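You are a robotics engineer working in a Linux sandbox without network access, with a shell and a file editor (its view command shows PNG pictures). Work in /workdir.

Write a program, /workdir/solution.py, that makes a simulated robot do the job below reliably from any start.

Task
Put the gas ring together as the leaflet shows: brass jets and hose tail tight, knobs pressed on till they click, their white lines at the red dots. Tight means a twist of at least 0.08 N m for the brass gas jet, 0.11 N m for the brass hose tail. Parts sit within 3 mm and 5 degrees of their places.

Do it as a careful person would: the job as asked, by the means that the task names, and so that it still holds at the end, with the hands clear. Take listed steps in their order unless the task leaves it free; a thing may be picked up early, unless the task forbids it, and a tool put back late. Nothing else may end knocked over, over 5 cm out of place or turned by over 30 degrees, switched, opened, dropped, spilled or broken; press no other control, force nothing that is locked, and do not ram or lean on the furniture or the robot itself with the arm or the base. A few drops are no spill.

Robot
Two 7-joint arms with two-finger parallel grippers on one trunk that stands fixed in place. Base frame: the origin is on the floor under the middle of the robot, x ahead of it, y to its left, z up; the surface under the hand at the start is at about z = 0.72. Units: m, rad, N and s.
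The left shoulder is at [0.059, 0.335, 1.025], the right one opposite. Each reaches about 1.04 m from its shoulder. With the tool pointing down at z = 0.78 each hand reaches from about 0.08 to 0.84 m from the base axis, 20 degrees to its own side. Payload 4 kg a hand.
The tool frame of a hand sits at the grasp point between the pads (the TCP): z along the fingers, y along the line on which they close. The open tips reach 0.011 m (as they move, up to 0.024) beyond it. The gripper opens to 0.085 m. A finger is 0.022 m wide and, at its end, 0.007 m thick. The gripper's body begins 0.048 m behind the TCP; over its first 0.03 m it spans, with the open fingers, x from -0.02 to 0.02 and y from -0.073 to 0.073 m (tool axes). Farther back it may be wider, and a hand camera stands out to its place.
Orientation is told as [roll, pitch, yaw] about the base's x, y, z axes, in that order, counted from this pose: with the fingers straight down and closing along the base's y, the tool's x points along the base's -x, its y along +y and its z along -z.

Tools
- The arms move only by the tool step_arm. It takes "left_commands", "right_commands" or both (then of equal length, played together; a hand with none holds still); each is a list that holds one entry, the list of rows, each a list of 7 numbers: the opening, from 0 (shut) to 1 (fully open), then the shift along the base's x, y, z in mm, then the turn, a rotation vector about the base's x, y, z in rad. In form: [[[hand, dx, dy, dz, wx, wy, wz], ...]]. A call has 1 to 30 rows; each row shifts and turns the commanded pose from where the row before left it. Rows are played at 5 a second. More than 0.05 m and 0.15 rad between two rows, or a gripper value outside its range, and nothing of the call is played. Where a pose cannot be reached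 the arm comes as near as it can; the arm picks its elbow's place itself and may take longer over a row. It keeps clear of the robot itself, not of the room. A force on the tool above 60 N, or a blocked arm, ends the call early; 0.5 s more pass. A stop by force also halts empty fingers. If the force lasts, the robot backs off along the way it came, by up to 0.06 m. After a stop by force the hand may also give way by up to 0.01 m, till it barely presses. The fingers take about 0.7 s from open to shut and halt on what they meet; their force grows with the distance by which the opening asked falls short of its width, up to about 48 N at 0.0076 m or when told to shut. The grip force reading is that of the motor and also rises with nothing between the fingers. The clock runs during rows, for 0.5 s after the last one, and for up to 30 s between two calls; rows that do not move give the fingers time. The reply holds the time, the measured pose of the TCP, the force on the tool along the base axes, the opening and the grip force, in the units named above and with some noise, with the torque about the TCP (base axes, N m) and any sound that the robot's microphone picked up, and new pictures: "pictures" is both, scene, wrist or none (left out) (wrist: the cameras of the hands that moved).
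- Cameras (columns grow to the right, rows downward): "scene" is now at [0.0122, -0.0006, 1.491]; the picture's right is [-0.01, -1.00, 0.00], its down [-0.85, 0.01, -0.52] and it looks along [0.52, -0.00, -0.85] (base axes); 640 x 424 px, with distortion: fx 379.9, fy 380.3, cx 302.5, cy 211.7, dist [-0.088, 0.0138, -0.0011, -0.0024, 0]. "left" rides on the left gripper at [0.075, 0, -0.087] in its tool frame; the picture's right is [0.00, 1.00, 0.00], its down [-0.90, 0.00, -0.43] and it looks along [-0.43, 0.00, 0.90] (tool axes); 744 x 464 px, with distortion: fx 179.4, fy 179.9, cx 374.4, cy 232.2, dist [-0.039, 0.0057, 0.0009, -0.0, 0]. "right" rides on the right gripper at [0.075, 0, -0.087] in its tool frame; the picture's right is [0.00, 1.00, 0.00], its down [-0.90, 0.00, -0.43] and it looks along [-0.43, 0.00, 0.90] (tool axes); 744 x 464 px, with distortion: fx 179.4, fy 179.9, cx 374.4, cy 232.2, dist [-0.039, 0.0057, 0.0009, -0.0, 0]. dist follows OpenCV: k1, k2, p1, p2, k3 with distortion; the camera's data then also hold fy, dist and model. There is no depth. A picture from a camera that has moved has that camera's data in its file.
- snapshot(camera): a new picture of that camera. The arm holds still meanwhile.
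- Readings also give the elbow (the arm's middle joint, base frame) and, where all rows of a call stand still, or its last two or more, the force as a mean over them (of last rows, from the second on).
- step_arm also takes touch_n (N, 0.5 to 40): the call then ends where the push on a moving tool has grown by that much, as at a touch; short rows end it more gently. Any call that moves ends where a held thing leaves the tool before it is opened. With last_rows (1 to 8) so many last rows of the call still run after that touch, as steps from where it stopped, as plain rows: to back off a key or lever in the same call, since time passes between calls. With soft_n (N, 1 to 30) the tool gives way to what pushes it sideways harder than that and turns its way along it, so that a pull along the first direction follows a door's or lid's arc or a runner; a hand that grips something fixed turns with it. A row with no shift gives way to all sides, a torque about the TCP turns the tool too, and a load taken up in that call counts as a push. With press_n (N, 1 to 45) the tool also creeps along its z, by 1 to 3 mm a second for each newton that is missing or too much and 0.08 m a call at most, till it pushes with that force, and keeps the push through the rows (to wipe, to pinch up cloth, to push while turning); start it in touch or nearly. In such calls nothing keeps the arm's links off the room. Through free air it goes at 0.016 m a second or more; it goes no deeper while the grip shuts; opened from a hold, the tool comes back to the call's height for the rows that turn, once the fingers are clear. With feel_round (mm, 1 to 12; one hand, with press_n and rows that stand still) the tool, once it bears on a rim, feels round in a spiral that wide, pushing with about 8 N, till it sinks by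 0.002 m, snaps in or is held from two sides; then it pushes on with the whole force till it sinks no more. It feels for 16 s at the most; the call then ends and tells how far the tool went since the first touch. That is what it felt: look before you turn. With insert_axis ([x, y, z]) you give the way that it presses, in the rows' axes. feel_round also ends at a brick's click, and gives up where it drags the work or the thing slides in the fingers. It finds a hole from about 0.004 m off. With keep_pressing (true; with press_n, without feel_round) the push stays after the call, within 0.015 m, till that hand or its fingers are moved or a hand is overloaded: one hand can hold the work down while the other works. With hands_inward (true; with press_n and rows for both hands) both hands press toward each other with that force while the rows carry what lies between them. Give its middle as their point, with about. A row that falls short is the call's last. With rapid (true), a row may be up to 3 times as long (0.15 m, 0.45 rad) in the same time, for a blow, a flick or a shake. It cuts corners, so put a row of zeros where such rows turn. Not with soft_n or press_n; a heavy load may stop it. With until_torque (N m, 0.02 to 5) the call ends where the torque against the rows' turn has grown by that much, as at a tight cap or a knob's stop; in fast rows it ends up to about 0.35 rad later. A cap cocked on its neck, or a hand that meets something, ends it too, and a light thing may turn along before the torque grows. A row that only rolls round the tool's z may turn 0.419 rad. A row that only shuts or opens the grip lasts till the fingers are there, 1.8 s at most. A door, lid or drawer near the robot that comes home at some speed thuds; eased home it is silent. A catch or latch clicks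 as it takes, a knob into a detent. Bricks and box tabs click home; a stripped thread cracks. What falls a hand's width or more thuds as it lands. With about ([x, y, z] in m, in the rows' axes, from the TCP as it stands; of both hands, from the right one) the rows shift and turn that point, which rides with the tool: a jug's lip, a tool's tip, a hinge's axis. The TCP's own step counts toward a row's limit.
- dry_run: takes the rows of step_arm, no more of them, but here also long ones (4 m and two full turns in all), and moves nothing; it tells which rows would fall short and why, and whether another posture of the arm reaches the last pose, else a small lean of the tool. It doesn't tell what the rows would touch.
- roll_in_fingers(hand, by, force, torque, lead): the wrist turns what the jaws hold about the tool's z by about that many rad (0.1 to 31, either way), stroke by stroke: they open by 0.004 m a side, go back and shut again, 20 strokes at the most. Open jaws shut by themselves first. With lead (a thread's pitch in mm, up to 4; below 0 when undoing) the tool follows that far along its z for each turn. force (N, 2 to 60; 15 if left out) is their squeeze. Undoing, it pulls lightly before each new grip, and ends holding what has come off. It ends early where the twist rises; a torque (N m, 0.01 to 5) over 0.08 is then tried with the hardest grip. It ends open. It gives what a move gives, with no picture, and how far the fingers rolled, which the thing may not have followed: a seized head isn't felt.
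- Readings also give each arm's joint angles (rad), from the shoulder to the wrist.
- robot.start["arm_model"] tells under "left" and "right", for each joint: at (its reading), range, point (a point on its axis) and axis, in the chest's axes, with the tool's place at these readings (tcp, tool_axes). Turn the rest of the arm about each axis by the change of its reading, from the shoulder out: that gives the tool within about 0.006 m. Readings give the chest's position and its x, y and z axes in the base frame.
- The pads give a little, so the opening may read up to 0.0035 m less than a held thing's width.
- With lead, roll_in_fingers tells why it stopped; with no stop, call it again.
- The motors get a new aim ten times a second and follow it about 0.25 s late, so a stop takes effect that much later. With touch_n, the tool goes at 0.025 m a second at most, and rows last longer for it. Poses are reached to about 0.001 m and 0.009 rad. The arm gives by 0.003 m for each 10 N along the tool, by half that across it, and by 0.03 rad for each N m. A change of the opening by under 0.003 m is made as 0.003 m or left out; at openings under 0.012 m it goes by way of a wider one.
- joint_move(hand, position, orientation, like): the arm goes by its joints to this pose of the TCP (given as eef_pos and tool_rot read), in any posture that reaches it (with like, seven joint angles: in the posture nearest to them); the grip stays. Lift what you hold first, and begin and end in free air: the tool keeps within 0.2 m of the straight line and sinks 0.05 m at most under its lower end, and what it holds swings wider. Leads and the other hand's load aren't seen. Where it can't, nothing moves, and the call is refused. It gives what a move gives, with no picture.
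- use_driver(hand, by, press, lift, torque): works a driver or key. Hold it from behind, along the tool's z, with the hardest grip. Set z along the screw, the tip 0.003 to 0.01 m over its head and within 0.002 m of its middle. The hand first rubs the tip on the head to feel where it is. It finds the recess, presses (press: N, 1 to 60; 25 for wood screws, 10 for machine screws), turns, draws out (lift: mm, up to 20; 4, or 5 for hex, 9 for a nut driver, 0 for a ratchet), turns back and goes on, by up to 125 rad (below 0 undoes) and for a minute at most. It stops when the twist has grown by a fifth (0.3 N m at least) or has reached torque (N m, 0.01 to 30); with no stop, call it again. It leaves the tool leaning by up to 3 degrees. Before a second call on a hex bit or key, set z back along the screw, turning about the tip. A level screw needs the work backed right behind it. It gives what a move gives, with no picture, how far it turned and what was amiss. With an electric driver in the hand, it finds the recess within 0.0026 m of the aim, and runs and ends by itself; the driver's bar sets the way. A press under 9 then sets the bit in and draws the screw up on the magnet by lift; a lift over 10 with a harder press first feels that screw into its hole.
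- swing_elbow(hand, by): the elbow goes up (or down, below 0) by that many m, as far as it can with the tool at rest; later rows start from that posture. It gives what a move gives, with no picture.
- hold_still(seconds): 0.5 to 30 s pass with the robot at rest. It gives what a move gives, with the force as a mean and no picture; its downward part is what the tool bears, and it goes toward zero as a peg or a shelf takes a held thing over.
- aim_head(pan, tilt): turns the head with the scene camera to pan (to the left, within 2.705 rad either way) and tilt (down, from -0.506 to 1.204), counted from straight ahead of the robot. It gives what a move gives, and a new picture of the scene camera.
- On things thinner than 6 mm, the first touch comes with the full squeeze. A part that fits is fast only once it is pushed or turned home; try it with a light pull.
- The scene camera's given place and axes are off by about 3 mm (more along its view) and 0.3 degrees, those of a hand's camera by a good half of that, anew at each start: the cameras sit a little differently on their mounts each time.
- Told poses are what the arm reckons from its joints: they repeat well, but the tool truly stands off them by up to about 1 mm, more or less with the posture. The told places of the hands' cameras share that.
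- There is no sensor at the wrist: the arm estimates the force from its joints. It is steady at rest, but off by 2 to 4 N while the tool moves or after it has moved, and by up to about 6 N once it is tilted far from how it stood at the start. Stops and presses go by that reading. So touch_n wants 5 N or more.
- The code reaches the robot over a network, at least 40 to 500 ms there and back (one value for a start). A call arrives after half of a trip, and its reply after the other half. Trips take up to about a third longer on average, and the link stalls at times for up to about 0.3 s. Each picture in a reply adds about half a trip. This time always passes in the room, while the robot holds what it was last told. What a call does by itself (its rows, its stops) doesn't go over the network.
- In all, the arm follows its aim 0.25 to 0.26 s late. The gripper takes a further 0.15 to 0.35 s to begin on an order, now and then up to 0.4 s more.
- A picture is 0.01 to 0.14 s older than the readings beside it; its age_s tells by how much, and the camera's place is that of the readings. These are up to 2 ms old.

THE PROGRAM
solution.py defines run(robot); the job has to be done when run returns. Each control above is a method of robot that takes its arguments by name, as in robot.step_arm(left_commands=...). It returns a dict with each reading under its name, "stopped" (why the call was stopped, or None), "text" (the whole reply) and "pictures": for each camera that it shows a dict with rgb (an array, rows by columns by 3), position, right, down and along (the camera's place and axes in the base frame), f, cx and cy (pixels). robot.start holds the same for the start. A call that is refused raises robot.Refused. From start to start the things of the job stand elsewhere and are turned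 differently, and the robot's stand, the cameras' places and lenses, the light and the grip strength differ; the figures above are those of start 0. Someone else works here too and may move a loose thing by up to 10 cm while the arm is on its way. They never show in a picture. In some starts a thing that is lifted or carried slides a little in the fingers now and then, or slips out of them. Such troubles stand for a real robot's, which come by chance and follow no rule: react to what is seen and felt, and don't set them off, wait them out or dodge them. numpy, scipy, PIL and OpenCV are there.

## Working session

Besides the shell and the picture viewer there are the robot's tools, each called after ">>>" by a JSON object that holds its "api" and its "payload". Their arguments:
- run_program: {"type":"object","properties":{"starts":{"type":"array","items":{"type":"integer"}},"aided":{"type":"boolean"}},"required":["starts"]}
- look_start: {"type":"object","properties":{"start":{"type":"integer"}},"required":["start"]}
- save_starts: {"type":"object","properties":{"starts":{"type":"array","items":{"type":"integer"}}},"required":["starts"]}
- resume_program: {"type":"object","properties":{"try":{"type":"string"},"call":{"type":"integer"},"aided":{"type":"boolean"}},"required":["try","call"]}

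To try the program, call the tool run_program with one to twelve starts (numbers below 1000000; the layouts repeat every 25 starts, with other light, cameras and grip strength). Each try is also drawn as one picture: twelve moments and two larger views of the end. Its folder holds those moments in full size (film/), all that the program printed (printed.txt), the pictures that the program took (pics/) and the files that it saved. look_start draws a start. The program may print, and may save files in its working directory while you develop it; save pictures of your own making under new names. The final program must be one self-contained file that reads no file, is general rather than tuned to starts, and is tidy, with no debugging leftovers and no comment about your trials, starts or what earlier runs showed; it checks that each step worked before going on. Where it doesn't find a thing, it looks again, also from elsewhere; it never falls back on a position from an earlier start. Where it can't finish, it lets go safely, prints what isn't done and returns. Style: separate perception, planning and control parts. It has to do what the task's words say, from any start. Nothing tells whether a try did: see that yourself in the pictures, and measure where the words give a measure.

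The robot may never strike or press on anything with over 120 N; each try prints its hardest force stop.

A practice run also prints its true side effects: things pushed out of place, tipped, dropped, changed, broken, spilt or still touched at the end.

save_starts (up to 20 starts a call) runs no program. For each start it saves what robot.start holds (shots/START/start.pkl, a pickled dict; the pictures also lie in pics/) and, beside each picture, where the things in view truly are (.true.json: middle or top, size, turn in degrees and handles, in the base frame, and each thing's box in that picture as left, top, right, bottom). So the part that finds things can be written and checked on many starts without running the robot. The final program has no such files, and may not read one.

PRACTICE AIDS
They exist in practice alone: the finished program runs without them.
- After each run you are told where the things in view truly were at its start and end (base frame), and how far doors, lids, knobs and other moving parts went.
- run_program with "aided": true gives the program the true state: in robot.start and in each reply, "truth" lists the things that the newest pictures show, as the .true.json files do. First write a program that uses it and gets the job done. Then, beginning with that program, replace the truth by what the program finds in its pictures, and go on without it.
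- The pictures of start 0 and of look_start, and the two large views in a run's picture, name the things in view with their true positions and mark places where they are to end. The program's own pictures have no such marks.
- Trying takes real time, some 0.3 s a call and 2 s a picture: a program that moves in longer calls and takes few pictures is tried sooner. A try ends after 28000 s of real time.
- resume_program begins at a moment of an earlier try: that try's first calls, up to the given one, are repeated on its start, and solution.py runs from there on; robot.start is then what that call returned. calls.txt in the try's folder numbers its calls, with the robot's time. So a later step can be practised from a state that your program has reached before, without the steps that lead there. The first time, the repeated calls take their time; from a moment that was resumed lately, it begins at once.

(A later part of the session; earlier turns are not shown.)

```bash
cd /workdir && cat dev/src/c_planning.py
```

```text
# ======================================================================================
# Planning
# ======================================================================================

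ROW_SHIFT, ROW_TURN = 0.04, 0.14
BACK_OFF = 0.06
TRAVEL_GAP = 0.02
SHORT_DROP = 0.0045
MAX_TOOL_TILT = np.radians(63)
MAX_SEATING_LEAN = np.radians(39)
SPIN_STEP = np.radians(15)
# The widest round part of each shape: its diameter and the heights between which it lies, in mm.
GRIP_BANDS = {JET: (19, 0, 13.5), TAIL: (22, 0, 12.5), KNOB: (33, 0, 16), THROAT: (45.6, 30, 33),
              LARGE_CROWN: (60, 0, 12), SMALL_CROWN: (47, 0, 12), LARGE_CAP: (58, 6, 12.5), SMALL_CAP: (45, 6, 12.5)}
LYING_TILT = {JET: np.radians(90), TAIL: np.radians(106), KNOB: np.radians(92), THROAT: np.radians(80)}


# ---------------------------------------------------------------- the arms

class Chain:
    """The joints and links of one arm."""

    def __init__(self, model, chest):
        self.rest, self.range = np.array(model["at"]), np.array(model["range"])
        self.points, self.axes = chest.world(np.array(model["point"])), np.array(model["axis"]) @ chest.R.T
        self.tool = chest @ Pose(np.array(model["tcp"]), np.array(model["tool_axes"]).T)
        self.shoulder = self.points[1]
        self.upper, self.fore, self.hand = np.linalg.norm(np.diff([*self.points[1::2], self.tool.p], axis=0), axis=1)

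    def forward(self, joints):
        """A point and the axis of each joint, and the tool's pose."""
        frame, points, axes = upright(np.zeros(3)), [], []
        for point, axis, angle in zip(self.points, self.axes, joints - self.rest):
            points.append(frame.world(point))
            axes.append(frame.R @ axis)
            R = turn(axis * angle)
            frame = frame @ Pose(point - R @ point, R)
        return np.array(points), np.array(axes), frame @ self.tool

    def span(self, p, R):
        """How far the wrist is from the shoulder with the tool at these poses."""
        return np.linalg.norm(p - self.hand * R[..., 2] - self.shoulder, axis=-1)

    def strain(self, p, R):
        """A cost for holding the tool at each of these poses, elbow up; infinite where the arm can't."""
        z, span = R[..., 2], self.span(p, R)
        way = unit(p - self.hand * z - self.shoulder)
        slope = np.arccos(np.clip((self.fore ** 2 + span ** 2 - self.upper ** 2) / (2 * self.fore * span), -1, 1))
        forearm = np.cos(slope)[..., None] * way - np.sin(slope)[..., None] * unit(Z - way * way[..., 2:])
        hinge = unit(np.cross(z, forearm))
        bend, roll, tilt = np.arccos(np.clip([(forearm * z).sum(-1), (hinge * R[..., 1]).sum(-1), -z[..., 2]], -1, 1))
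        excess = [(span - 0.675) / 0.035, (0.42 - span) / 0.08, (0.65 - bend) / 0.25, (roll - 2.4) / 0.4, tilt / 0.6]
        able = (span > 0.32) & (span < 0.715) & (bend > 0.3) & (bend < 1.95) & (tilt < MAX_TOOL_TILT)
        return np.where(able, (np.clip(excess, 0, None) ** 2).sum(0) + 0.03 * roll ** 2, np.inf)


@dataclass(eq=False)
class Posture:
    """An arm as it stands, or as it would stand after some rows. It keeps `reserve` rad from its limits."""
    chain: Chain
    joints: np.ndarray
    tool: Pose
    wall_y: float
    reserve: float

    def after(self, rows):
        """Follows the rows with the least joint motion, as the arm does; None where it can't."""
        joints, (low, high) = self.joints, self.chain.range.T + [[self.reserve], [-self.reserve]]
        low[3] += 0.13
        low, high = np.minimum(low, joints - 0.02), np.maximum(high, joints + 0.02)
        least_bend = min(0.1 + self.reserve, 0.9 * abs(joints[5]))
        wall_y = max(self.wall_y - 0.075 - 0.1 * self.reserve, self.chain.forward(joints)[0][3:, 1].max() + 0.003)
        for pose in rows + rows[-1:]:
            points, axes, tool = self.chain.forward(joints)
            jacobian = np.vstack([np.cross(axes, tool.p - points).T, axes.T])
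            miss = np.concatenate([pose.p - tool.p, turn_of(pose.R @ tool.R.T)])
            step = jacobian.T @ np.linalg.solve(jacobian @ jacobian.T + 1e-7 * np.eye(6), miss)
            joints = joints + step
            within_range = (joints > low).all() and (joints < high).all()
            regular = np.abs(step).max() < 0.8 - self.reserve and abs(joints[5]) > least_bend
            if not (within_range and regular and points[3:, 1].max() < wall_y and points[4:, 0].min() > 0.18):
                return None
        return replace(self, joints=joints, tool=rows[-1])


# ---------------------------------------------------------------- routes

def between(start, end, step=ROW_SHIFT, long_way=False):
    """Rows from one pose to another: the tool's z swings the shortest way while the tool rolls round it."""
    lean = swing(start.z, end.z)
    roll = Pose(start.p, (turn(lean) @ start.R).T @ end.R).yaw
    roll -= long_way * np.copysign(2 * np.pi, roll)
    count = int(max(np.linalg.norm(end.p - start.p) / step, np.hypot(np.linalg.norm(lean), roll) / ROW_TURN)) + 1
    return [Pose(start.p + share * (end.p - start.p), turn(lean * share) @ start.R @ turn(Z * roll * share))
            for share in np.arange(1, count + 1) / count]


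def backed_off(tool, by=BACK_OFF):
    return tool.shifted(-by * tool.z)


def moving_points(load=None):
    """Points of the hand, open or shut, and of a body that it holds (posed in the tool's frame)."""
    points = [hand_points(0)[0][::3], hand_points(85)[0][::3], hand_points(85)[1]]
    return np.concatenate(points + ([load.pose.world(load.shape.sparse)] if load else []))


def lifted_clear(tool, points, terrain):
    return tool.shifted(Z * max(TRAVEL_GAP - terrain.gap(tool.world(points), TRAVEL_GAP), 0))


def route(posture, goal, terrain, load=None):
    """Rows to a goal that pass just high enough over everything, and the posture there; or None."""
    points, start = moving_points(load), posture.tool
    for long_way in (False, True):
        way = [start] + between(start, goal, long_way=long_way)
        height = max(pose.p[2] + TRAVEL_GAP - terrain.gap(pose.world(points), TRAVEL_GAP) for pose in way)
        way = [pose.shifted(Z * max(height - pose.p[2], 0)) for pose in way]
        rise = between(start, way[0]) if height > start.p[2] else []
        sink = between(way[-1], goal) if height > goal.p[2] else []
        rows = rise + way[1:] + sink
        end = posture.after(rows)
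        if end:
            return rows, end
    return None


def reach_in(posture, tool, terrain):
    """The posture after a route to behind a tool pose and the way in along the fingers; or None."""
    way = route(posture, backed_off(tool), terrain)
    return way and way[1].after(between(backed_off(tool), tool))


def viewpoint(chain, point, offset, yaw, terrain, lean=0.0, aside=0.0):
    """The tool pose that has a point at an offset in its frame, leaning outward as far as reach needs."""
    outward = turn(Z * aside) @ unit((point - chain.shoulder) * (1, 1, 0))
    for angle in np.arange(lean, np.radians(50), np.radians(3)):
        R = turn(np.cross(outward, Z) * angle) @ turn(Z * yaw) @ TOOL_DOWN
        pose = lifted_clear(Pose(point - R @ offset, R), moving_points(), terrain)
        if chain.span(pose.p, pose.R) < 0.7:
            break
    return pose


def viewpoints(posture, point, offsets, terrain):
    """Poses for looking at a point from several offsets, with the hand turned as little as may be."""
    present = Pose(posture.tool.p, posture.tool.R @ TOOL_DOWN).yaw
    for change in sorted(np.radians(np.arange(-150, 181, 30)), key=abs):
        poses = [viewpoint(posture.chain, point, offset, present + change, terrain) for offset in offsets]
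        poses.sort(key=lambda pose: np.linalg.norm(pose.p - posture.tool.p))
        way = (None, posture)
        for pose in poses:
            way = way and route(way[1], pose, terrain)
        if way:
            return poses
    return []


# ---------------------------------------------------------------- grips

def pinch(tips, R, width):
    """The tool's pose with the middle of its fingertips at a point."""
    return Pose(tips - tip_reach(width) * R[:, 2], R)


def grips_across(width, low, high):
    """Grips across a round part, leaning about the closing line: (tool, lean, cost)."""
    line = np.linspace(low, high, 25)[:, None] * Z
    leans = {sign * lean for lean in (0, 10, 19, 28, 38, 45, 53, 61, 76, 90, 106, 122, 135, 150, 165) for sign in (1, -1)}
    for lean, depth, aside in itertools.product(np.radians(sorted(leans | {180})), (0, 1.5, 3, 4.5, 6.5, 9),
                                                (-6, -3, 0, 3, 6)):
        R = turn(Y * lean) @ TOOL_DOWN
        tool = pinch(line.mean(0) + R @ (aside, 0, depth) * MM, R, width)
        x, _, z = tool.local(line).T
        covered = ((np.abs(x) < 0.0095) & (z < tip_reach(width) - MM)).mean() * (high - low)
        short = 1 - min(covered / min(high - low, 0.009), 1)
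        if short < 0.6:
            yield tool, abs(lean), 3 * short + 0.03 * abs(aside) + 0.25 * np.exp(-depth / 3)


def grips_on_wall():
    """The drip ring is too wide for the hand: it is taken by its sloping wall."""
    for roll in (np.pi / 2, -np.pi / 2):
        yield pinch(np.array([45.3, 0, 11.3]) * MM, turn(Y * np.radians(38)) @ turn(Z * roll) @ TOOL_DOWN, 0.006), 0, 0


def grips_on_arm():
    """The pan support is taken by one of its arms."""
    for lean, roll in itertools.product(np.radians([0, 10, -10, 19, -19, 28, -28, 38, -38]), (0, np.pi)):
        R = turn(Y * lean) @ turn(Z * roll) @ TOOL_DOWN
        yield pinch(np.array([50, 0, 61]) * MM + 0.011 * R[:, 2], R, 0.006), abs(lean), 0


class Grips:
    """All the ways to hold a shape: kinds of grip, each at a number of spins round the shape's axis."""

    def __init__(self, shape):
        self.spins = np.arange(0, 2 * np.pi - 0.01, np.pi / 2 if shape is SUPPORT else SPIN_STEP)
        self.brush = 0.0
        if shape is DISH:
            kinds, self.width, self.opening, self.release = grips_on_wall(), 0.006, 0.017, 0.013
            self.brush = 0.005
        elif shape is SUPPORT:
            kinds, self.width, self.opening, self.release = grips_on_arm(), 0.006, 0.022, 0.016
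        else:
            self.width, low, high = np.array(GRIP_BANDS[shape]) * MM
            kinds, self.opening, self.release = grips_across(self.width, low, high), self.width + 0.013, self.width + 0.009
        self.tools, leans, costs = zip(*kinds)
        self.leans, self.own_costs = np.array(leans), np.array(costs)[:, None]
        spun = np.array([turn(Z * spin) for spin in self.spins])
        self.p = np.array([spun @ tool.p for tool in self.tools])
        self.R = np.array([spun @ tool.R for tool in self.tools])

    def tool(self, kind, spin):
        """The tool's pose in the shape's frame."""
        return Pose(self.p[kind, spin], self.R[kind, spin])

    def costs(self, pose, chain, terrain, kinds, opening):
        """What each grip of these kinds costs at this pose; infinite without reach or room for the hand."""
        p, R = pose.world(self.p), pose.R @ self.R
        cost = np.where(kinds[:, None], chain.strain(p, R), np.inf)
        shut, (spread, hand) = hand_points(round(self.width / MM))[0], hand_points(round(opening / MM))
        for points, margin, least, plenty in ((shut[shut[:, 2] > shut[:, 2].max() - 0.007], 0, 0.0007, 0.003),
                                              (hand, 0.006, 0.003, 0.012), (spread, 0.003, 0.0007, 0.002)):
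            k = np.isfinite(cost)
            gap = terrain.gap(p[k][:, None] + points @ R[k].transpose(0, 2, 1), margin)
            cost[k] += np.where(gap + self.brush > least, np.clip((plenty - gap) / plenty, 0, 2) ** 2 * 1.5, np.inf)
        return cost


grips_of = functools.cache(Grips)


def cheapest(costs):
    """The indices of the finite costs, lowest first."""
    finite = np.flatnonzero(np.isfinite(costs))
    return zip(*np.unravel_index(finite[np.argsort(costs.flat[finite])], costs.shape))


# ---------------------------------------------------------------- moving parts

@dataclass(eq=False)
class Move:
    """An arm takes a part with the tool at `hold` in the part's frame, and sets it down at `goal`."""
    side: str
    hold: Pose
    goal: Pose
    to_seat: bool


def free_spots(shape, bench, terrain):
    """Level places with room round them, on the stove's top or on the board; the handiest first."""
    corner = BOARD.boxes[0, 1]
    spots = level_grid(bench.board.p - corner, bench.board.p + corner, 0, 0.01).reshape(-1, 3)
    level = spots[:, 2] = terrain.height(spots)
    ring = np.array([heading(angle) for angle in np.radians(np.arange(0, 360, 30))]) * (shape.size + 0.006)
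    usable = np.minimum(np.abs(level - bench.board.p[2]), np.abs(level - bench.stove.p[2])) < MM
    usable &= (terrain.height(spots[:, None] + ring).min(1) > level - MM)
    usable &= terrain.height(spots, shape.size + 0.006) < level + MM
    crowding = sum(terrain.height(spots, shape.size + room) - level for room in (0.02, 0.04))
    cost = np.where(usable, 2 * crowding + np.linalg.norm(spots - bench.stove.world(-0.07 * X), axis=1), np.inf)
    chosen = []
    for k in cheapest(cost):
        if len(chosen) < 5 and all(np.linalg.norm(spots[k] - spot) > 0.06 for spot in chosen):
            chosen.append(spots[k])
    return chosen


def held_above(goal, load, terrain):
    """The tool's pose with its load straight over a goal and clear of everything."""
    return lifted_clear(goal @ load.pose.inverse(), moving_points(load), terrain)


def can_carry(posture, load, goal, terrain):
    """Whether the arm, just having gripped, can take its load to the goal and draw back."""
    lifted = lifted_clear(posture.tool, moving_points(load), terrain)
    above, tool = held_above(goal, load, terrain), goal @ load.pose.inverse()
    posture = posture.after(between(posture.tool, lifted))
    way = posture and route(posture, above, terrain, load)
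    return bool(way and way[1].after(between(above, tool) + between(tool, backed_off(tool))))


def first_move(shape, pose, goals, seat, postures, terrain):
    """The cheapest move to the first of the goals for which one grip suits both ends; or None."""
    grips, sides, reached = grips_of(shape), list(postures), {}
    every_kind = np.ones(len(grips.leans), bool)
    picks = [grips.costs(pose, postures[side].chain, terrain, every_kind, grips.opening) for side in sides]
    for goal in goals:
        kinds = grips.leans < MAX_SEATING_LEAN if goal is seat else every_kind
        places = [grips.costs(goal, postures[side].chain, terrain, kinds & np.isfinite(pick).any(1), grips.release)
                  for side, pick in zip(sides, picks)]
        costs = (grips.own_costs + picks)[..., None] + np.array(places)[:, :, None]
        if goal is seat and shape is KNOB:
            costs[..., ~np.eye(len(grips.spins), dtype=bool)] = np.inf
        tried = set()
        for arm, kind, spin, end_spin in cheapest(costs):
            hold = grips.tool(kind, spin)
            key = (arm, hold.R.round(2).tobytes())
            if key not in reached:
                reached[key] = reach_in(postures[sides[arm]], pose @ hold, terrain)
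            if reached[key] and (key, end_spin) not in tried and len(tried) < 30:
                tried.add((key, end_spin))
                end = goal @ upright(np.zeros(3), grips.spins[end_spin] - grips.spins[spin])
                if can_carry(reached[key], Body(shape, hold.inverse()), end, terrain):
                    return Move(sides[arm], hold, end, goal is seat)
    return None


def plan_move(body, seat, postures, bench):
    """The next move of a part, or None: to its seat if one grip suits both ends; else upright to a free
    spot; else lying to a free spot, turned so that it can be stood up from there."""
    shape, terrain = body.shape, bench.terrain(without=body)
    spots = free_spots(shape, bench, terrain)
    if body.pose.tilt < 0.3:
        spots = [spot for spot in spots if np.linalg.norm(spot - body.pose.p) > 0.03]
    standing = [seat] + [upright(spot + Z * drop) for drop in (0, SHORT_DROP) for spot in spots]

    def lying():
        for spot, way in itertools.product(spots[:3] if shape in LYING_TILT else [], np.radians([180, 140, 220])):
            R = turn(np.cross(Z, heading(way)) * LYING_TILT[shape])
            pose = terrain.rest(shape, Pose(spot - R @ shape.middle, R))
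            if first_move(shape, pose, standing, seat, postures, terrain):
                yield pose

    return first_move(shape, body.pose, itertools.chain(standing, lying()), seat, postures, terrain)


# ---------------------------------------------------------------- screwing and pressing

@dataclass(eq=False)
class Stroke:
    """An arm holds a threaded part with the tool at `start` and turns it clockwise by `angle`."""
    side: str
    start: Pose
    angle: float


def arc(start, centre, angle, sink=0.0):
    """Rows that turn the tool round the vertical through a centre while it sinks."""
    count = int(abs(angle) / ROW_TURN) + 1
    return [start.turned(Z * angle * share, centre).shifted(-Z * sink * share) for share in np.arange(1, count + 1) / count]


def plan_stroke(shape, seat, postures, terrain):
    """The longest easy stroke round a seat. Far out the tool leans, and sweeps a cone; or None."""
    grips, sides, lengths = grips_of(shape), list(postures), (3, 4, 6, 8, 10, 12)
    costs = np.array([grips.own_costs + grips.costs(seat, postures[side].chain, terrain, grips.leans < MAX_SEATING_LEAN,
                                                    grips.opening) for side in sides])
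    costs = np.array([np.max([np.roll(costs, k, 2) for k in range(length + 1)], 0) + 8 / length for length in lengths])
    for length, arm, kind, spin in itertools.islice(cheapest(costs), 200):
        start, angle = seat @ grips.tool(kind, spin), lengths[length] * SPIN_STEP
        posture = reach_in(postures[sides[arm]], start, terrain)
        if posture and posture.after(arc(start, seat.p, -angle)):
            return Stroke(sides[arm], start, angle)
    return None


def plan_press(point, posture, terrain):
    """The tool's pose with its shut fingertips straight down on a point; or None."""
    tools = [pinch(point, turn(Z * yaw) @ TOOL_DOWN, 0) for yaw in np.arange(0, 2 * np.pi, SPIN_STEP)]
    costs = np.array([posture.chain.strain(tool.p, tool.R) + 0.3 * np.linalg.norm(turn_of(tool.R @ posture.tool.R.T))
                      for tool in tools])
    return next((tools[k] for k, in cheapest(costs) if reach_in(posture, tools[k], terrain)), None)
```

```bash
cd /workdir && cat dev/src/d_control.py dev/src/e_job.py
```

```text
# ======================================================================================
# Control
# ======================================================================================

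FULL_OPENING = 0.085
MAX_ROWS = 30
PLANNING_RESERVE, MOVING_RESERVE = 0.2, 0.06
SEAT_TOLERANCE = 2 * MM


class Hindered(Exception):
    """A move didn't go as planned."""


class Arm:
    """One arm. Every move starts from the tool's measured pose, so errors don't add up."""

    def __init__(self, robot, side):
        self.robot, self.side, start = robot, side, robot.start
        self.chain = Chain(start["arm_model"][side], Pose(np.array(start["chest position"]), np.array(start["chest axes"]).T))
        self.mount, self.bias = np.zeros(6), np.zeros(3)
        self.wall_y, self.load = np.inf, None
        self.read(start)
        self.asked = self.opening

    def read(self, reply):
        self.reply = reply
        place, angles, self.joints, self.force, self.torque, self.opening, self.squeeze = (
            np.array(reply[f"{self.side}_{name}"]) for name in
            ("eef_pos", "tool_rot", "joint angles", "contact_force", "torque", "opening", "finger_force"))
        self.tool = Pose(place - self.bias, Rotation.from_euler("xyz", angles).as_matrix() @ TOOL_DOWN)

    def posture(self, reserve=PLANNING_RESERVE):
        return Posture(self.chain, self.joints, self.tool, self.wall_y, reserve)

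    def play(self, poses, still=0, look=False, **options):
        """Plays a row for each pose, then some still ones. Returns why it was stopped, or None."""
        hand = float(np.clip(self.asked / FULL_OPENING, 0, 1))
        rows = [[hand, *((b.p - a.p) / MM).tolist(), *turn_of(b.R @ a.R.T).tolist()]
                for a, b in zip([self.tool] + poses, poses)] + [[hand] + [0.0] * 6] * still
        for first in range(0, len(rows), MAX_ROWS):
            if look and first + MAX_ROWS >= len(rows):
                options["pictures"] = "wrist"
            self.read(self.robot.step_arm(**{f"{self.side}_commands": [rows[first:first + MAX_ROWS]]}, **options))
            if self.reply["stopped"]:
                break
        return self.reply["stopped"]

    def view(self):
        return View(self.reply["pictures"][self.side], self.tool, float(self.opening), self.mount)

    def move(self, poses, look=False):
        """Plays rows through free air."""
        stopped = self.play(poses, still=2 * look, look=look)
        if stopped or np.linalg.norm(self.tool.p - poses[-1].p) > 0.015:
            raise Hindered(stopped or "the arm fell short")

    def go(self, goal):
        self.move(between(self.tool, goal))

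    def travel(self, goal, terrain, opening=None, look=False):
        """Goes to a pose over everything that stands on the bench; returns the view from there if asked."""
        way = route(self.posture(MOVING_RESERVE), goal, terrain, self.load)
        if not way:
            self.raise_elbow()
            way = route(self.posture(MOVING_RESERVE), goal, terrain, self.load)
        if not way:
            raise Hindered("the arm has no way there")
        self.asked = self.asked if opening is None else opening
        self.move(way[0], look)
        return self.view() if look else None

    def raise_elbow(self):
        try:
            self.read(self.robot.swing_elbow(hand=self.side, by=0.2))
        except self.robot.Refused:
            pass

    def grip(self, opening):
        self.asked = opening
        self.play([], still=1)

    def holds(self, width):
        return self.squeeze > 12 and -0.004 < self.opening - width < 0.003

    def feel_toward(self, goal, step, force):
        """Goes straight toward a pose till it touches something. Returns how much of the way is left."""
        for _ in range(3):
            before = self.force
            stopped = self.play(between(self.tool, goal, step), touch_n=force)
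            if not stopped or np.linalg.norm(self.force - before) > 0.6 * force:
                break
        return np.linalg.norm(goal.p - self.tool.p)

    def reach(self, tool):
        """Slides the open fingers in along their length; the short second leg takes out the first one's error."""
        if self.feel_toward(backed_off(tool, 0.01), 0.01, 9) > 0.004 or self.feel_toward(tool, 0.004, 8) > 0.002:
            raise Hindered("the fingers met something on their way in")

    def take(self, body, hold):
        """Grips a body with the tool at `hold` in the body's frame."""
        tool = body.pose @ hold
        self.reach(tool)
        self.grip(0)
        if not self.holds(grips_of(body.shape).width):
            raise Hindered("the fingers didn't close on the part")
        miss = tool.inverse() @ self.tool
        along_pads = Pose(miss.p * (1, 0, 1), turn(turn_of(miss.R) * Y))
        self.load = Body(body.shape, (hold @ along_pads).inverse())

    def set_down(self, goal, terrain, seek):
        """Lowers the load to a goal. If it lands too high and `seek` is set, feels round for the hole."""
        tool = goal @ self.load.pose.inverse()
        first_contact = max(-terrain.gap(goal.world(self.load.shape.sparse), 0.003), 0)
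        self.feel_toward(tool.shifted(Z * (first_contact + 0.004)), 0.01, 8)
        self.feel_toward(tool.shifted(-Z * 0.002), 0.002, 5)
        if seek and self.tool.p[2] - tool.p[2] > SEAT_TOLERANCE:
            self.play([], still=2, press_n=8, feel_round=3, insert_axis=[0, 0, -1])
        return self.tool.p[2] - tool.p[2]

    def let_go(self, opening):
        self.grip(opening)
        self.load = None
        self.go(backed_off(self.tool))

    def screw(self, stroke, centre, width, twist):
        """Turns a threaded part, stroke by stroke, till it resists with this twist. Tells whether it did."""
        self.reach(stroke.start)
        running = []
        for _ in range(int(5 * 2 * np.pi / stroke.angle)):
            self.grip(0)
            if not self.holds(width):
                return False
            self.play(arc(self.tool, centre, -stroke.angle, sink=0.002), still=2)
            running.append(self.torque[2])
            if running[-1] - np.median(running[:3]) > twist:
                return True
            self.grip(width + 0.006)
            self.move(arc(stroke.start.turned(-Z * stroke.angle, centre), centre, stroke.angle))
        return False

    def press(self, top, home_z):
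        """Pushes down on a part's top with the shut fingertips. Tells whether it clicked."""
        self.feel_toward(top.shifted(Z * 0.004), 0.01, 9)
        self.feel_toward(top.shifted(-Z * 0.006), 0.002, 5)
        for _ in range(12):
            self.play([self.tool.shifted(-Z * 0.002), self.tool.shifted(-Z * 0.004)], still=2)
            if "heard" in self.reply["text"]:
                return True
            if self.force[2] > 50:
                break
        return False


# ======================================================================================
# Job
# ======================================================================================

MAX_MOVES = 9
# Where a point is to lie in the tool's frame for a wide view, for calibration, and for a close pair of views.
WIDE_VIEW = np.array([0.03, 0, 0.14])
DOT_VIEW = np.array([0.03, 0, 0.075])
CLOSE_VIEWS = np.array([(0.045, -0.07, 0.05), (0.045, 0.07, 0.05)])


class Unfinished(Exception):
    """The job can't go on."""


class Job:
    def __init__(self, robot):
        self.arms = {side: Arm(robot, side) for side in SIDES}
        self.working = set(SIDES)
        self.bench = None
        self.done = []

    # ------------------------------------------------------------ sharing the bench between the arms

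    def terrain(self):
        """The bench's height map; till the parts are found, a level that nothing rises above."""
        known = self.bench and self.bench.loose + self.bench.fitted
        return self.bench.terrain() if known else Terrain(ROUGH_TABLE_Z + 0.08)

    def park(self, side):
        sign, middle = SIDES[side], self.bench.board.p[1] if self.bench else 0
        pose = Pose(np.array([0.4, sign * 0.34 + middle / 2, 0.98]), turn(Z * sign * np.radians(100)) @ TOOL_DOWN)
        self.arms[side].travel(pose, self.terrain())
        self.working.discard(side)

    def use(self, side):
        """The arm of that side, with the other one out of its way."""
        for other in self.working - {side}:
            self.park(other)
        self.working.add(side)
        return self.arms[side]

    def postures(self):
        return {side: arm.posture() for side, arm in self.arms.items()}

    def side_for(self, point):
        """The arm that is at work if it has the point in easy reach, else the nearer one."""
        return min(SIDES, key=lambda side: np.linalg.norm(self.arms[side].chain.shoulder - point) - 0.1 * (side in self.working))

    # ------------------------------------------------------------ looking

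    def look_from(self, arm, poses, opening):
        views, terrain = [], self.terrain()
        for pose in poses:
            if route(arm.posture(MOVING_RESERVE), pose, terrain):
                views.append(arm.travel(pose, terrain, opening, look=True))
        return views

    def look_at(self, point, offsets, side=None):
        arm = self.use(side or self.side_for(point))
        return self.look_from(arm, viewpoints(arm.posture(), point, offsets, self.terrain()), None)

    def locate_stove(self):
        """The stove's rough pose, from the first pictures or else from over the bench."""
        z = ROUGH_TABLE_Z + BOARD_HEIGHT + STOVE_HEIGHT
        stove = find_stove([arm.view() for arm in self.arms.values()], z)
        for x, y in itertools.product((0.6, 0.5, 0.7), (0.08, -0.08, 0.22, -0.22)):
            stove = stove or find_stove(self.look_at(np.array([x, y, z]), [WIDE_VIEW], "left" if y > 0 else "right"), z)
        if not stove:
            raise Unfinished("the stove isn't in sight")
        return stove

    def calibrate_arm(self, side):
        """Views the red dots from all round. Returns those views and the stove's pose as this arm sees it."""
        arm, sign, stove = self.use(side), SIDES[side], self.bench.stove
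        tour = np.radians([(20, 28, 50), (20, 0, 0), (110, 0, 0), (200, 0, 0), (280, 0, 0), (190, 22, -20)])
        poses = [viewpoint(arm.chain, stove.world(RED_DOTS.mean(0)), DOT_VIEW, sign * yaw, self.terrain(), lean, sign * aside)
                 for yaw, lean, aside in tour]
        views = self.look_from(arm, poses, FULL_OPENING)
        result = calibrate(views, stove)
        if not result:
            raise Hindered("the red dots aren't where they were")
        arm.mount, stove = result
        return views, stove

    def sweep(self, side):
        """Wide views over one half of the bench."""
        arm, sign, poses = self.use(side), SIDES[side], []
        for row, (x, lean) in enumerate(((0.165, 25), (0.035, 10), (-0.125, 0))):
            for y in (0.07, 0.23, 0.39)[::-1 if row % 2 else 1]:
                point = self.bench.board.p + (x, sign * y, 0)
                poses.append(viewpoint(arm.chain, point, WIDE_VIEW, sign * np.radians(25), self.terrain(), np.radians(lean)))
        return self.look_from(arm, poses, 0)

    def survey(self):
        """Calibrates both cameras, then finds the stove, the board, the leaflet and the parts."""
        left, right = self.arms.values()
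        bench = self.bench = Bench(self.locate_stove())
        left.wall_y = right.wall_y = bench.wall_y
        left.raise_elbow()
        self.park("left")
        stove = self.calibrate_arm("right")[1]
        views, bench.stove = self.calibrate_arm("left")
        bench.board = bench.stove @ upright(BOARD_AT)
        right.bias = stove.p - bench.stove.p
        right.read(right.reply)
        views += self.sweep("left") + self.sweep("right")
        bench.board = find_board(views, bench)
        bench.leaflet = find_leaflet(views, bench)
        shapes = [seat.shape for seat in SEATS]
        bench.loose = find_parts(shapes, views, bench.terrain(), search_grids(bench, bench.board.p, 1))

    def inspect(self, body, level=None):
        """Measures a body from two close views. Tells whether it is there."""
        views = self.look_at(body.middle, CLOSE_VIEWS)
        terrain = self.bench.terrain(without=body)
        seen = measure(body.shape, body.pose, views, terrain, level)
        if level is None and (seen.pose.tilt > 0.01 or seen.score < GOOD_SCORE):
            other = recognise(body.shape, body.pose.world(body.shape.bulk), views + body.views, terrain)
            seen = max(seen, measure(body.shape, other.pose, views, terrain), key=lambda body: body.score)
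        if seen.score > FAIR_SCORE:
            body.pose, body.score, body.views = seen.pose, seen.score, views
        return seen.score > FAIR_SCORE

    def search(self, shape, near=None):
        """Finds a part that isn't where it should be: round about its last place, else anywhere."""
        bench, found = self.bench, []
        if near is not None:
            centre = np.array([np.clip(near[0], 0.52, 0.8), near[1], bench.board.p[2]])
            views = [view for x, y in ((-1, -1), (-1, 1), (1, 1), (1, -1))
                     for view in self.look_at(centre + (0.06 * x, 0.07 * y, 0), [WIDE_VIEW], self.side_for(centre))]
            found = find_parts([shape], views, bench.terrain(), search_grids(bench, near, 0.13 + shape.size))
        if not found:
            views = self.sweep("left") + self.sweep("right")
            found = find_parts([shape], views, bench.terrain(), search_grids(bench, bench.board.p, 1))
        if not found:
            raise Unfinished(f"a {shape.name} can't be found")
        bench.loose += found
        return found[0]

    def find_again(self, body):
        self.bench.loose.remove(body)
        return self.search(body.shape, body.middle)

    # ------------------------------------------------------------ handling

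    def carry(self, body, move):
        """Takes a part to the move's goal. Tells whether it was still there to be taken."""
        arm, grips, terrain = self.use(move.side), grips_of(body.shape), self.bench.terrain(without=body)
        view = arm.travel(backed_off(body.pose @ move.hold), self.terrain(), grips.opening, look=True)
        seen = confirm(body, view, terrain)
        if not seen:
            return False
        body.pose, body.views = seen.pose, []
        arm.take(body, move.hold)
        arm.go(lifted_clear(arm.tool, moving_points(arm.load), terrain))
        view = arm.travel(held_above(move.goal, arm.load, terrain), terrain, look=True)
        see_load(arm.load, view)
        arm.set_down(move.goal, terrain, seek=move.to_seat)
        body.pose = arm.tool @ arm.load.pose
        arm.let_go(grips.release)
        return True

    def sits_on(self, body, seat):
        miss = seat.pose(self.bench.stove, seat.proud).inverse() @ body.pose
        spin = wrap(miss.yaw, body.shape.repeat) if body.shape.repeat else 0
        return np.linalg.norm(miss.p) < 2.5 * MM and max(miss.tilt, abs(spin)) < np.radians(4)

    def tighten(self, body, seat):
        pose, terrain = seat.pose(self.bench.stove), self.bench.terrain(without=body)
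        stroke = plan_stroke(body.shape, pose, self.postures(), terrain)
        if not stroke:
            raise Unfinished(f"no arm can turn the {seat.name}")
        arm, grips = self.use(stroke.side), grips_of(body.shape)
        arm.travel(backed_off(stroke.start), self.terrain(), grips.opening)
        tight = arm.screw(stroke, pose.p, grips.width, 1.5 * seat.twist)
        arm.let_go(grips.release)
        return tight

    def press_home(self, body, seat):
        top = seat.pose(self.bench.stove, seat.proud).world(Z * body.shape.height)
        arm = self.use(self.side_for(top))
        tool = plan_press(top, arm.posture(), self.terrain())
        arm.travel(backed_off(tool, 0.03), self.terrain(), 0)
        clicked = arm.press(tool, 0)
        arm.go(backed_off(tool, 0.05))
        return clicked

    def fit_part(self, seat):
        """Brings a part to its seat, by way of other places if need be, and fastens it there."""
        bench = self.bench
        parts = [body for body in bench.loose if body.shape is seat.shape] or [self.search(seat.shape)]
        body = max(parts, key=lambda body: body.pose.p[1] * np.sign(seat.at[1]))
        if body.pose.tilt > 0.01 and not self.inspect(body):
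            body = self.find_again(body)
        for _ in range(MAX_MOVES):
            goal = seat.pose(bench.stove, seat.proud)
            move = plan_move(body, goal, self.postures(), bench)
            if not move:
                raise Unfinished(f"no arm can take the {seat.name} as it lies")
            if not self.carry(body, move) or not self.inspect(body, goal.p[2] if move.to_seat else None):
                body = self.find_again(body)
            elif self.sits_on(body, seat):
                fasten = self.tighten if seat.twist else self.press_home
                if not seat.proud or fasten(body, seat):
                    body.pose = seat.pose(bench.stove)
                    bench.loose.remove(body)
                    bench.fitted.append(body)
                    return
                raise Unfinished(f"the {seat.name} won't fasten")
        raise Unfinished(f"the {seat.name} won't go in its place")

    def work(self):
        self.survey()
        for seat in SEATS:
            self.fit_part(seat)
            self.done.append(seat)

    def clear_hands(self):
        for side in list(self.working):
            self.park(side)


def run(robot):
    job = Job(robot)
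    try:
        job.work()
        print("The gas ring is put together.")
    except (Unfinished, Hindered) as reason:
        print(f"Stopped, because {reason}. Not fitted:", ", ".join(seat.name for seat in SEATS if seat not in job.done))
    job.clear_hands()
```

```bash
cd /workdir && cat dev/hooks.py
```

```text
# ======================= development hooks =======================
import pickle as _pk, time as _tm, traceback as _tb, os as _os
np.set_printoptions(precision=1, suppress=True, linewidth=220)
_S = dict(job=None, clock=0, truth=[], views=[], calls=0)
_LOG = open('log.txt', 'w')
def _p(*a, loud=False):
    line = f"[{_S['calls']} {_S['clock']:.0f}] " + ' '.join(str(x) for x in a)
    _LOG.write(line + '\n'); _LOG.flush()
    if loud: print(line)
_PLAIN = ('clock', 'left_', 'right_', 'chest', 'head pan', 'left joints allow', 'right joints allow', 'stops so')
class _Robot:
    def __init__(s, r): s._r = r; s.start = r.start; s.Refused = r.Refused
    def __getattr__(s, n):
        f = getattr(s._r, n)
        def call(**kw):
            d = f(**kw); _S['calls'] += 1; _S['clock'] = d.get('clock', _S['clock'])
            if d.get('truth') and d.get('pictures'): _S['truth'] = d['truth']
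            h = kw.get('hand') or ('left' if 'left_commands' in kw else 'right')
            ex = [l[:200] for l in d['text'].split('\n') if l and not l.startswith(_PLAIN)]
            o = {k: (len(v[0]) if k.endswith('commands') else v) for k, v in kw.items()}
            if h + '_eef_pos' in d:
                _p('   ', n, o, np.array(d[h + '_eef_pos']) * 1000, d[h + '_tool_rot'], 'F', d[h + '_contact_force'], 'T', d[h + '_torque'], 'o', d[h + '_opening'], d[h + '_finger_force'], 'q', d[h + '_joint angles'], '!' + str(d['stopped']) if d['stopped'] else '', ex or '')
            return d
        return call
def _true(body):
    l = [t for t in _S['truth'] if body.shape.name in t['name'] and 'size' in t]
    if not l: return ''
    t = min(l, key=lambda t: np.linalg.norm(body.middle - t['centre']))
    s = f"TRUE err {(body.middle - t['centre']) * 1000} tilt {t['tilt']} z {t['foot_top_z']}"
    if body.shape.repeat: s += ' spinerr %.0f' % np.degrees(wrap(body.pose.yaw - np.radians(t['yaw'] + (180 if body.shape is KNOB else 45)), body.shape.repeat))
    return s
def _d(b): return 'None' if b is None else f"{b.shape.name} {b.middle * 1000} tilt {np.degrees(b.pose.tilt):.0f} yaw {np.degrees(b.pose.yaw):.0f} score {b.score:.2f} {_true(b)}"
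def _wrap(owner, name, after=None, before=None):
    f = owner[name] if isinstance(owner, dict) else getattr(owner, name)
    def g(*a, **k):
        if before: before(*a, **k)
        try: r = f(*a, **k)
        except Exception as e:
            _p('EXC in', name, repr(e)); raise
        if after: after(r, *a, **k)
        return r
    if isinstance(owner, dict): owner[name] = g
    else: setattr(owner, name, g)
_G = globals()
def _tilt(t): return round(float(np.degrees(np.arccos(np.clip(-t.z[2], -1, 1)))))
def _keep(v, arm):
    v.n = len(_S['views'])
    _S['views'].append(dict(call=_S['calls'], side=arm.side, pic={k: x for k, x in arm.reply['pictures'][arm.side].items() if k != 'rgb'}, tool=(arm.tool.p, arm.tool.R), opening=float(arm.opening), mount=arm.mount, truth=_S['truth']))
_wrap(Arm, 'view', _keep)
def _vs(b): return [v.n for v in b.views]
_wrap(_G, 'calibrate', lambda r, *a: _p('calibrate', r and (r[0] * 1000, r[1].p * 1000, round(np.degrees(r[1].yaw), 2))))
_wrap(_G, 'find_parts', lambda r, sh, *a: (_p('find_parts', len(r), 'of', len(sh), loud=len(r) != 15), [_p('  ', _d(b)[:90]) for b in r]))
_wrap(_G, 'confirm', lambda r, b, v, t: _p('confirm view', v.n, _d(r), 'moved', r and (r.middle - b.middle) * 1000, loud=r is None))
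_wrap(_G, 'plan_move', lambda m, b, *a: _p('plan', b.shape.name, m and (m.side, _tilt(b.pose @ m.hold), _tilt(m.goal @ m.hold), 'seat' if m.to_seat else (m.goal.p * 1000, round(np.degrees(m.goal.tilt))))))
_wrap(_G, 'plan_stroke', lambda k, *a: _p('stroke', k and (k.side, _tilt(k.start), round(np.degrees(k.angle)))))
_wrap(_G, 'see_load', lambda r, l, v: _p('see_load view', v.n, 'shift', (r.middle - l.middle) * 1000, 'turn', np.degrees(turn_of(r.pose.R @ l.pose.R.T)), 'score %.2f' % r.score, 'expected:', _true(Body(l.shape, v.tool @ l.pose))))
_wrap(Job, 'inspect', lambda r, j, b, *a: _p('inspect', r, _vs(b), _d(b), loud=not r))
_wrap(Job, 'sits_on', lambda r, j, b, s: _p('sits_on', s.name, r, (s.pose(j.bench.stove, s.proud).inverse() @ b.pose).p * 1000))
_wrap(Arm, 'set_down', lambda r, *a, **k: _p('set_down high by %.1f' % (r * 1000)))
_wrap(Arm, 'screw', lambda r, *a: _p('screw', r, loud=not r))
_wrap(Arm, 'press', lambda r, *a: _p('press', r, loud=not r))
_wrap(Job, 'search', None, lambda j, s, near=None: _p('SEARCH', s.name, near, loud=True))
def _pose(p): return p and (p.p, p.R)
def _state(j):
    b = j.bench
    return dict(stove=_pose(b.stove), board=_pose(b.board), leaflet=_pose(b.leaflet), loose=[(x.shape.name, _pose(x.pose)) for x in b.loose], fitted=[(x.shape.name, _pose(x.pose)) for x in b.fitted],
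                arms={h: (a.mount, a.bias, a.joints, _pose(a.tool)) for h, a in j.arms.items()}, done=[s.name for s in j.done], working=set(j.working), call=_S['calls'])
_STATES = []
def _step(j, s):
    _p('=====', s.name); _STATES.append(_state(j))
_wrap(Job, 'fit_part', None, _step)
_wrap(Job, '__init__', lambda r, j, *a: _S.update(job=j))
_run = run
def run(robot):
    try: _run(_Robot(robot))
    except Exception: _p(_tb.format_exc(), loud=True)
    _p('end; cpu %.0f' % _tm.process_time(), loud=True)
    _pk.dump(dict(views=_S['views'], states=_STATES, model=robot.start.get('arm_model')), open('log.pkl', 'wb'))
```

```bash
cd /workdir && ls runs/012_start2 && grep -v '^\[[0-9]* [0-9]*\]     ' runs/012_start2/log.txt | cut -c1-230 | head -60
```

```text
calls.txt
film
film.png
log.pkl
log.txt
pics
printed.txt
solution.py
[8 25] calibrate (array([ 0.6,  1. , -1.6, -0.2,  0.6,  0.5]), array([692.8,  42.7, 772.6]), np.float64(0.06))
[15 50] calibrate (array([ 0.1, -0.3, -0.7, -0.4, -0.4,  0.4]), array([693.1,  42.6, 772.2]), np.float64(-0.12))
[34 98] find_parts 15 of 15
[34 98]    pan support [ 722.7 -319.6  763.2] tilt 0 yaw 45 score 0.66 TRUE err [-0.3 -0.6  0.2] tilt
[34 98]    pan support [748.2 427.3 763.2] tilt 0 yaw 20 score 0.60 TRUE err [0.2 0.3 0.2] tilt 0 z [
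[34 98]    drip ring [ 551.7 -371.2  737.7] tilt 0 yaw -1 score 0.63 TRUE err [-0.3 -1.2  0.7] tilt 0
[34 98]    drip ring [568.3 418.2 737.7] tilt 0 yaw -1 score 0.61 TRUE err [0.3 0.2 0.7] tilt 0 z [0.
[34 98]    large flame crown [ 674.6 -197.8  736.2] tilt 0 yaw 1 score 0.63 TRUE err [-0.4 -0.8  0.2]
[34 98]    large burner cap [576.2 289.1 737.7] tilt 0 yaw -1 score 0.64 TRUE err [0.2 0.1 0.7] tilt 
[34 98]    burner throat [790.8 281.  749.2] tilt 0 yaw -2 score 0.65 TRUE err [-0.2 -0.   0.2] tilt 
[34 98]    burner throat [ 789.3 -193.7  749.2] tilt 0 yaw 1 score 0.60 TRUE err [-0.7 -0.7  0.2] til
[34 98]    small flame crown [675.2 283.  736.2] tilt 0 yaw 3 score 0.62 TRUE err [0.2 0.  0.2] tilt 
[34 98]    small burner cap [ 580.7 -229.   737.7] tilt 0 yaw -2 score 0.58 TRUE err [-0.3 -1.   0.7]
[34 98]    hose tail [543.2  42.9 748.2] tilt 0 yaw -2 score 0.68 TRUE err [ 0.2 -0.1  0.2] tilt 0 z 
[34 98]    knob [ 529.7 -159.7  740.2] tilt 0 yaw 71 score 0.73 TRUE err [-0.3 -0.7  0.2] tilt 0 z [0
[34 98]    knob [520.2 190.1 740.2] tilt 0 yaw 154 score 0.67 TRUE err [0.2 0.1 0.2] tilt 0 z [0.73, 
[34 98]    gas jet [ 538.6 -112.5  739.2] tilt 0 yaw 2 score 0.77 TRUE err [-0.4 -0.5  0.2] tilt 0 z 
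[34 98]    gas jet [516.2  89.  739.2] tilt 0 yaw 4 score 0.71 TRUE err [ 0.2 -0.   0.2] tilt 0 z [0.
[34 98] ===== hose tail
[34 98] plan hose tail ('left', 19, 19, 'seat')
[36 126] confirm view 32 hose tail [543.2  42.1 748.2] tilt 0 yaw -5 score 0.60 TRUE err [ 0.2 -0.9  0.2] tilt 0 z [0.73, 0.766] moved [ 0.  -0.7  0. ]
[41 136] see_load view 33 shift [ 2.3  0.  -2.2] turn [-0.   0.6 -0. ] score 0.50 expected: TRUE err [-0.6  0.7  0.5] tilt 1 z [0.804, 0.84]
[46 153] set_down high by -0.8
[50 160] inspect True [34, 35] hose tail [773.1  43.1 798.2] tilt 0 yaw -45 score 0.71 TRUE err [0.1 0.1 0.2] tilt 0 z [0.78, 0.816]
[50 160] sits_on hose tail True [-2.   0.7  0. ]
[50 160] stroke ('left', 28, 90)
[91 266] screw True
[93 269] ===== left gas jet
[93 269] plan gas jet ('left', 0, 0, 'seat')
[94 272] confirm view 36 gas jet [516.4  88.2 739.2] tilt 0 yaw 1 score 0.64 TRUE err [ 0.4 -0.8  0.2] tilt 0 z [0.73, 0.748] moved [ 0.2 -0.8  0. ]
[99 282] see_load view 37 shift [ 10.2   0.  -12.2] turn [ -0.  -29.4   0. ] score 0.63 expected: TRUE err [ 0.5  0.5 -0.1] tilt 0 z [0.813, 0.831]
[102 287] set_down high by -0.1
[106 294] inspect True [38, 39] gas jet [717.3 139.7 798.2] tilt 0 yaw 14 score 0.67 TRUE err [ 0.3 -0.3  0.2] tilt 0 z [0.789, 0.807]
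[106 294] sits_on left gas jet True [0.  0.2 0. ]
[106 294] stroke ('left', 0, 180)
[131 383] screw True
[133 385] ===== right gas jet
[133 385] plan gas jet ('right', 10, 10, 'seat')
[135 394] confirm view 40 gas jet [ 539.1 -113.   739.2] tilt 0 yaw 1 score 0.62 TRUE err [ 0.1 -1.   0.2] tilt 0 z [0.73, 0.748] moved [ 0.5 -0.5  0. ]
[140 405] see_load view 41 shift [  9.5   0.  -12. ] turn [  0. -19.  -0.] score 0.46 expected: TRUE err [ 0.7 -0.5  0.2] tilt 1 z [0.814, 0.832]
[143 410] set_down high by -0.0
[147 417] inspect True [42, 43] gas jet [717.5 -55.1 798.2] tilt 0 yaw 92 score 0.62 TRUE err [ 0.5 -1.1  0.2] tilt 0 z [0.789, 0.807]
[147 417] sits_on right gas jet True [ 0.6 -0.6  0. ]
[147 417] stroke ('right', 10, 90)
[160 449] screw True
[162 452] ===== left knob
[162 452] plan knob ('left', 0, 0, 'seat')
[164 459] confirm view 44 knob [520.4 189.5 740.2] tilt 0 yaw 154 score 0.52 TRUE err [ 0.4 -0.5  0.2] tilt 0 z [0.73, 0.75] spinerr -1 moved [ 0.2 -0.5  0. ]
[169 470] see_load view 45 shift [ 10.3  -0.  -11.6] turn [  0.  -31.1   0. ] score 0.44 expected: TRUE err [ 0.8  0.2 -0.3] tilt 0 z [0.803, 0.824] spinerr -2
[171 474] set_down high by -2.1
[175 481] inspect True [46, 47] knob [617.6  91.2 786.2] tilt 1 yaw 92 score 0.55 TRUE err [-0.4  0.2  0.2] tilt 0 z [0.776, 0.796] spinerr 1
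[175 481] sits_on left knob False [ 0.1  0.7 -3. ]
[175 481] plan knob ('left', 1, 0, 'seat')
[176 484] confirm view 48 knob [617.6  91.2 786.1] tilt 1 yaw 92 score 0.54 TRUE err [-0.4  0.2  0.1] tilt 0 z [0.776, 0.796] spinerr 1 moved [ 0.  -0.1 -0.1]
[181 493] see_load view 49 shift [ 3.9  0.  -3.7] turn [ -0.  -18.9   0. ] score 0.49 expected: TRUE err [ 0.1  0.4 -0.4] tilt 1 z [0.807, 0.827] spinerr 1
[183 497] set_down high by -1.7
[187 505] inspect True [50, 51] knob [618.5  90.8 786.2] tilt 1 yaw 90 score 0.56 TRUE err [ 0.5 -0.2  0.2] tilt 0 z [0.776, 0.796] spinerr 1
[187 505] sits_on left knob False [-0.4 -0.2 -2.9]
[187 505] plan knob ('left', 1, 0, 'seat')
[188 508] confirm view 52 knob [618.5  90.6 786.2] tilt 1 yaw 90 score 0.52 TRUE err [ 0.5 -0.4  0.2] tilt 0 z [0.776, 0.796] spinerr 1 moved [-0.  -0.2  0. ]
```

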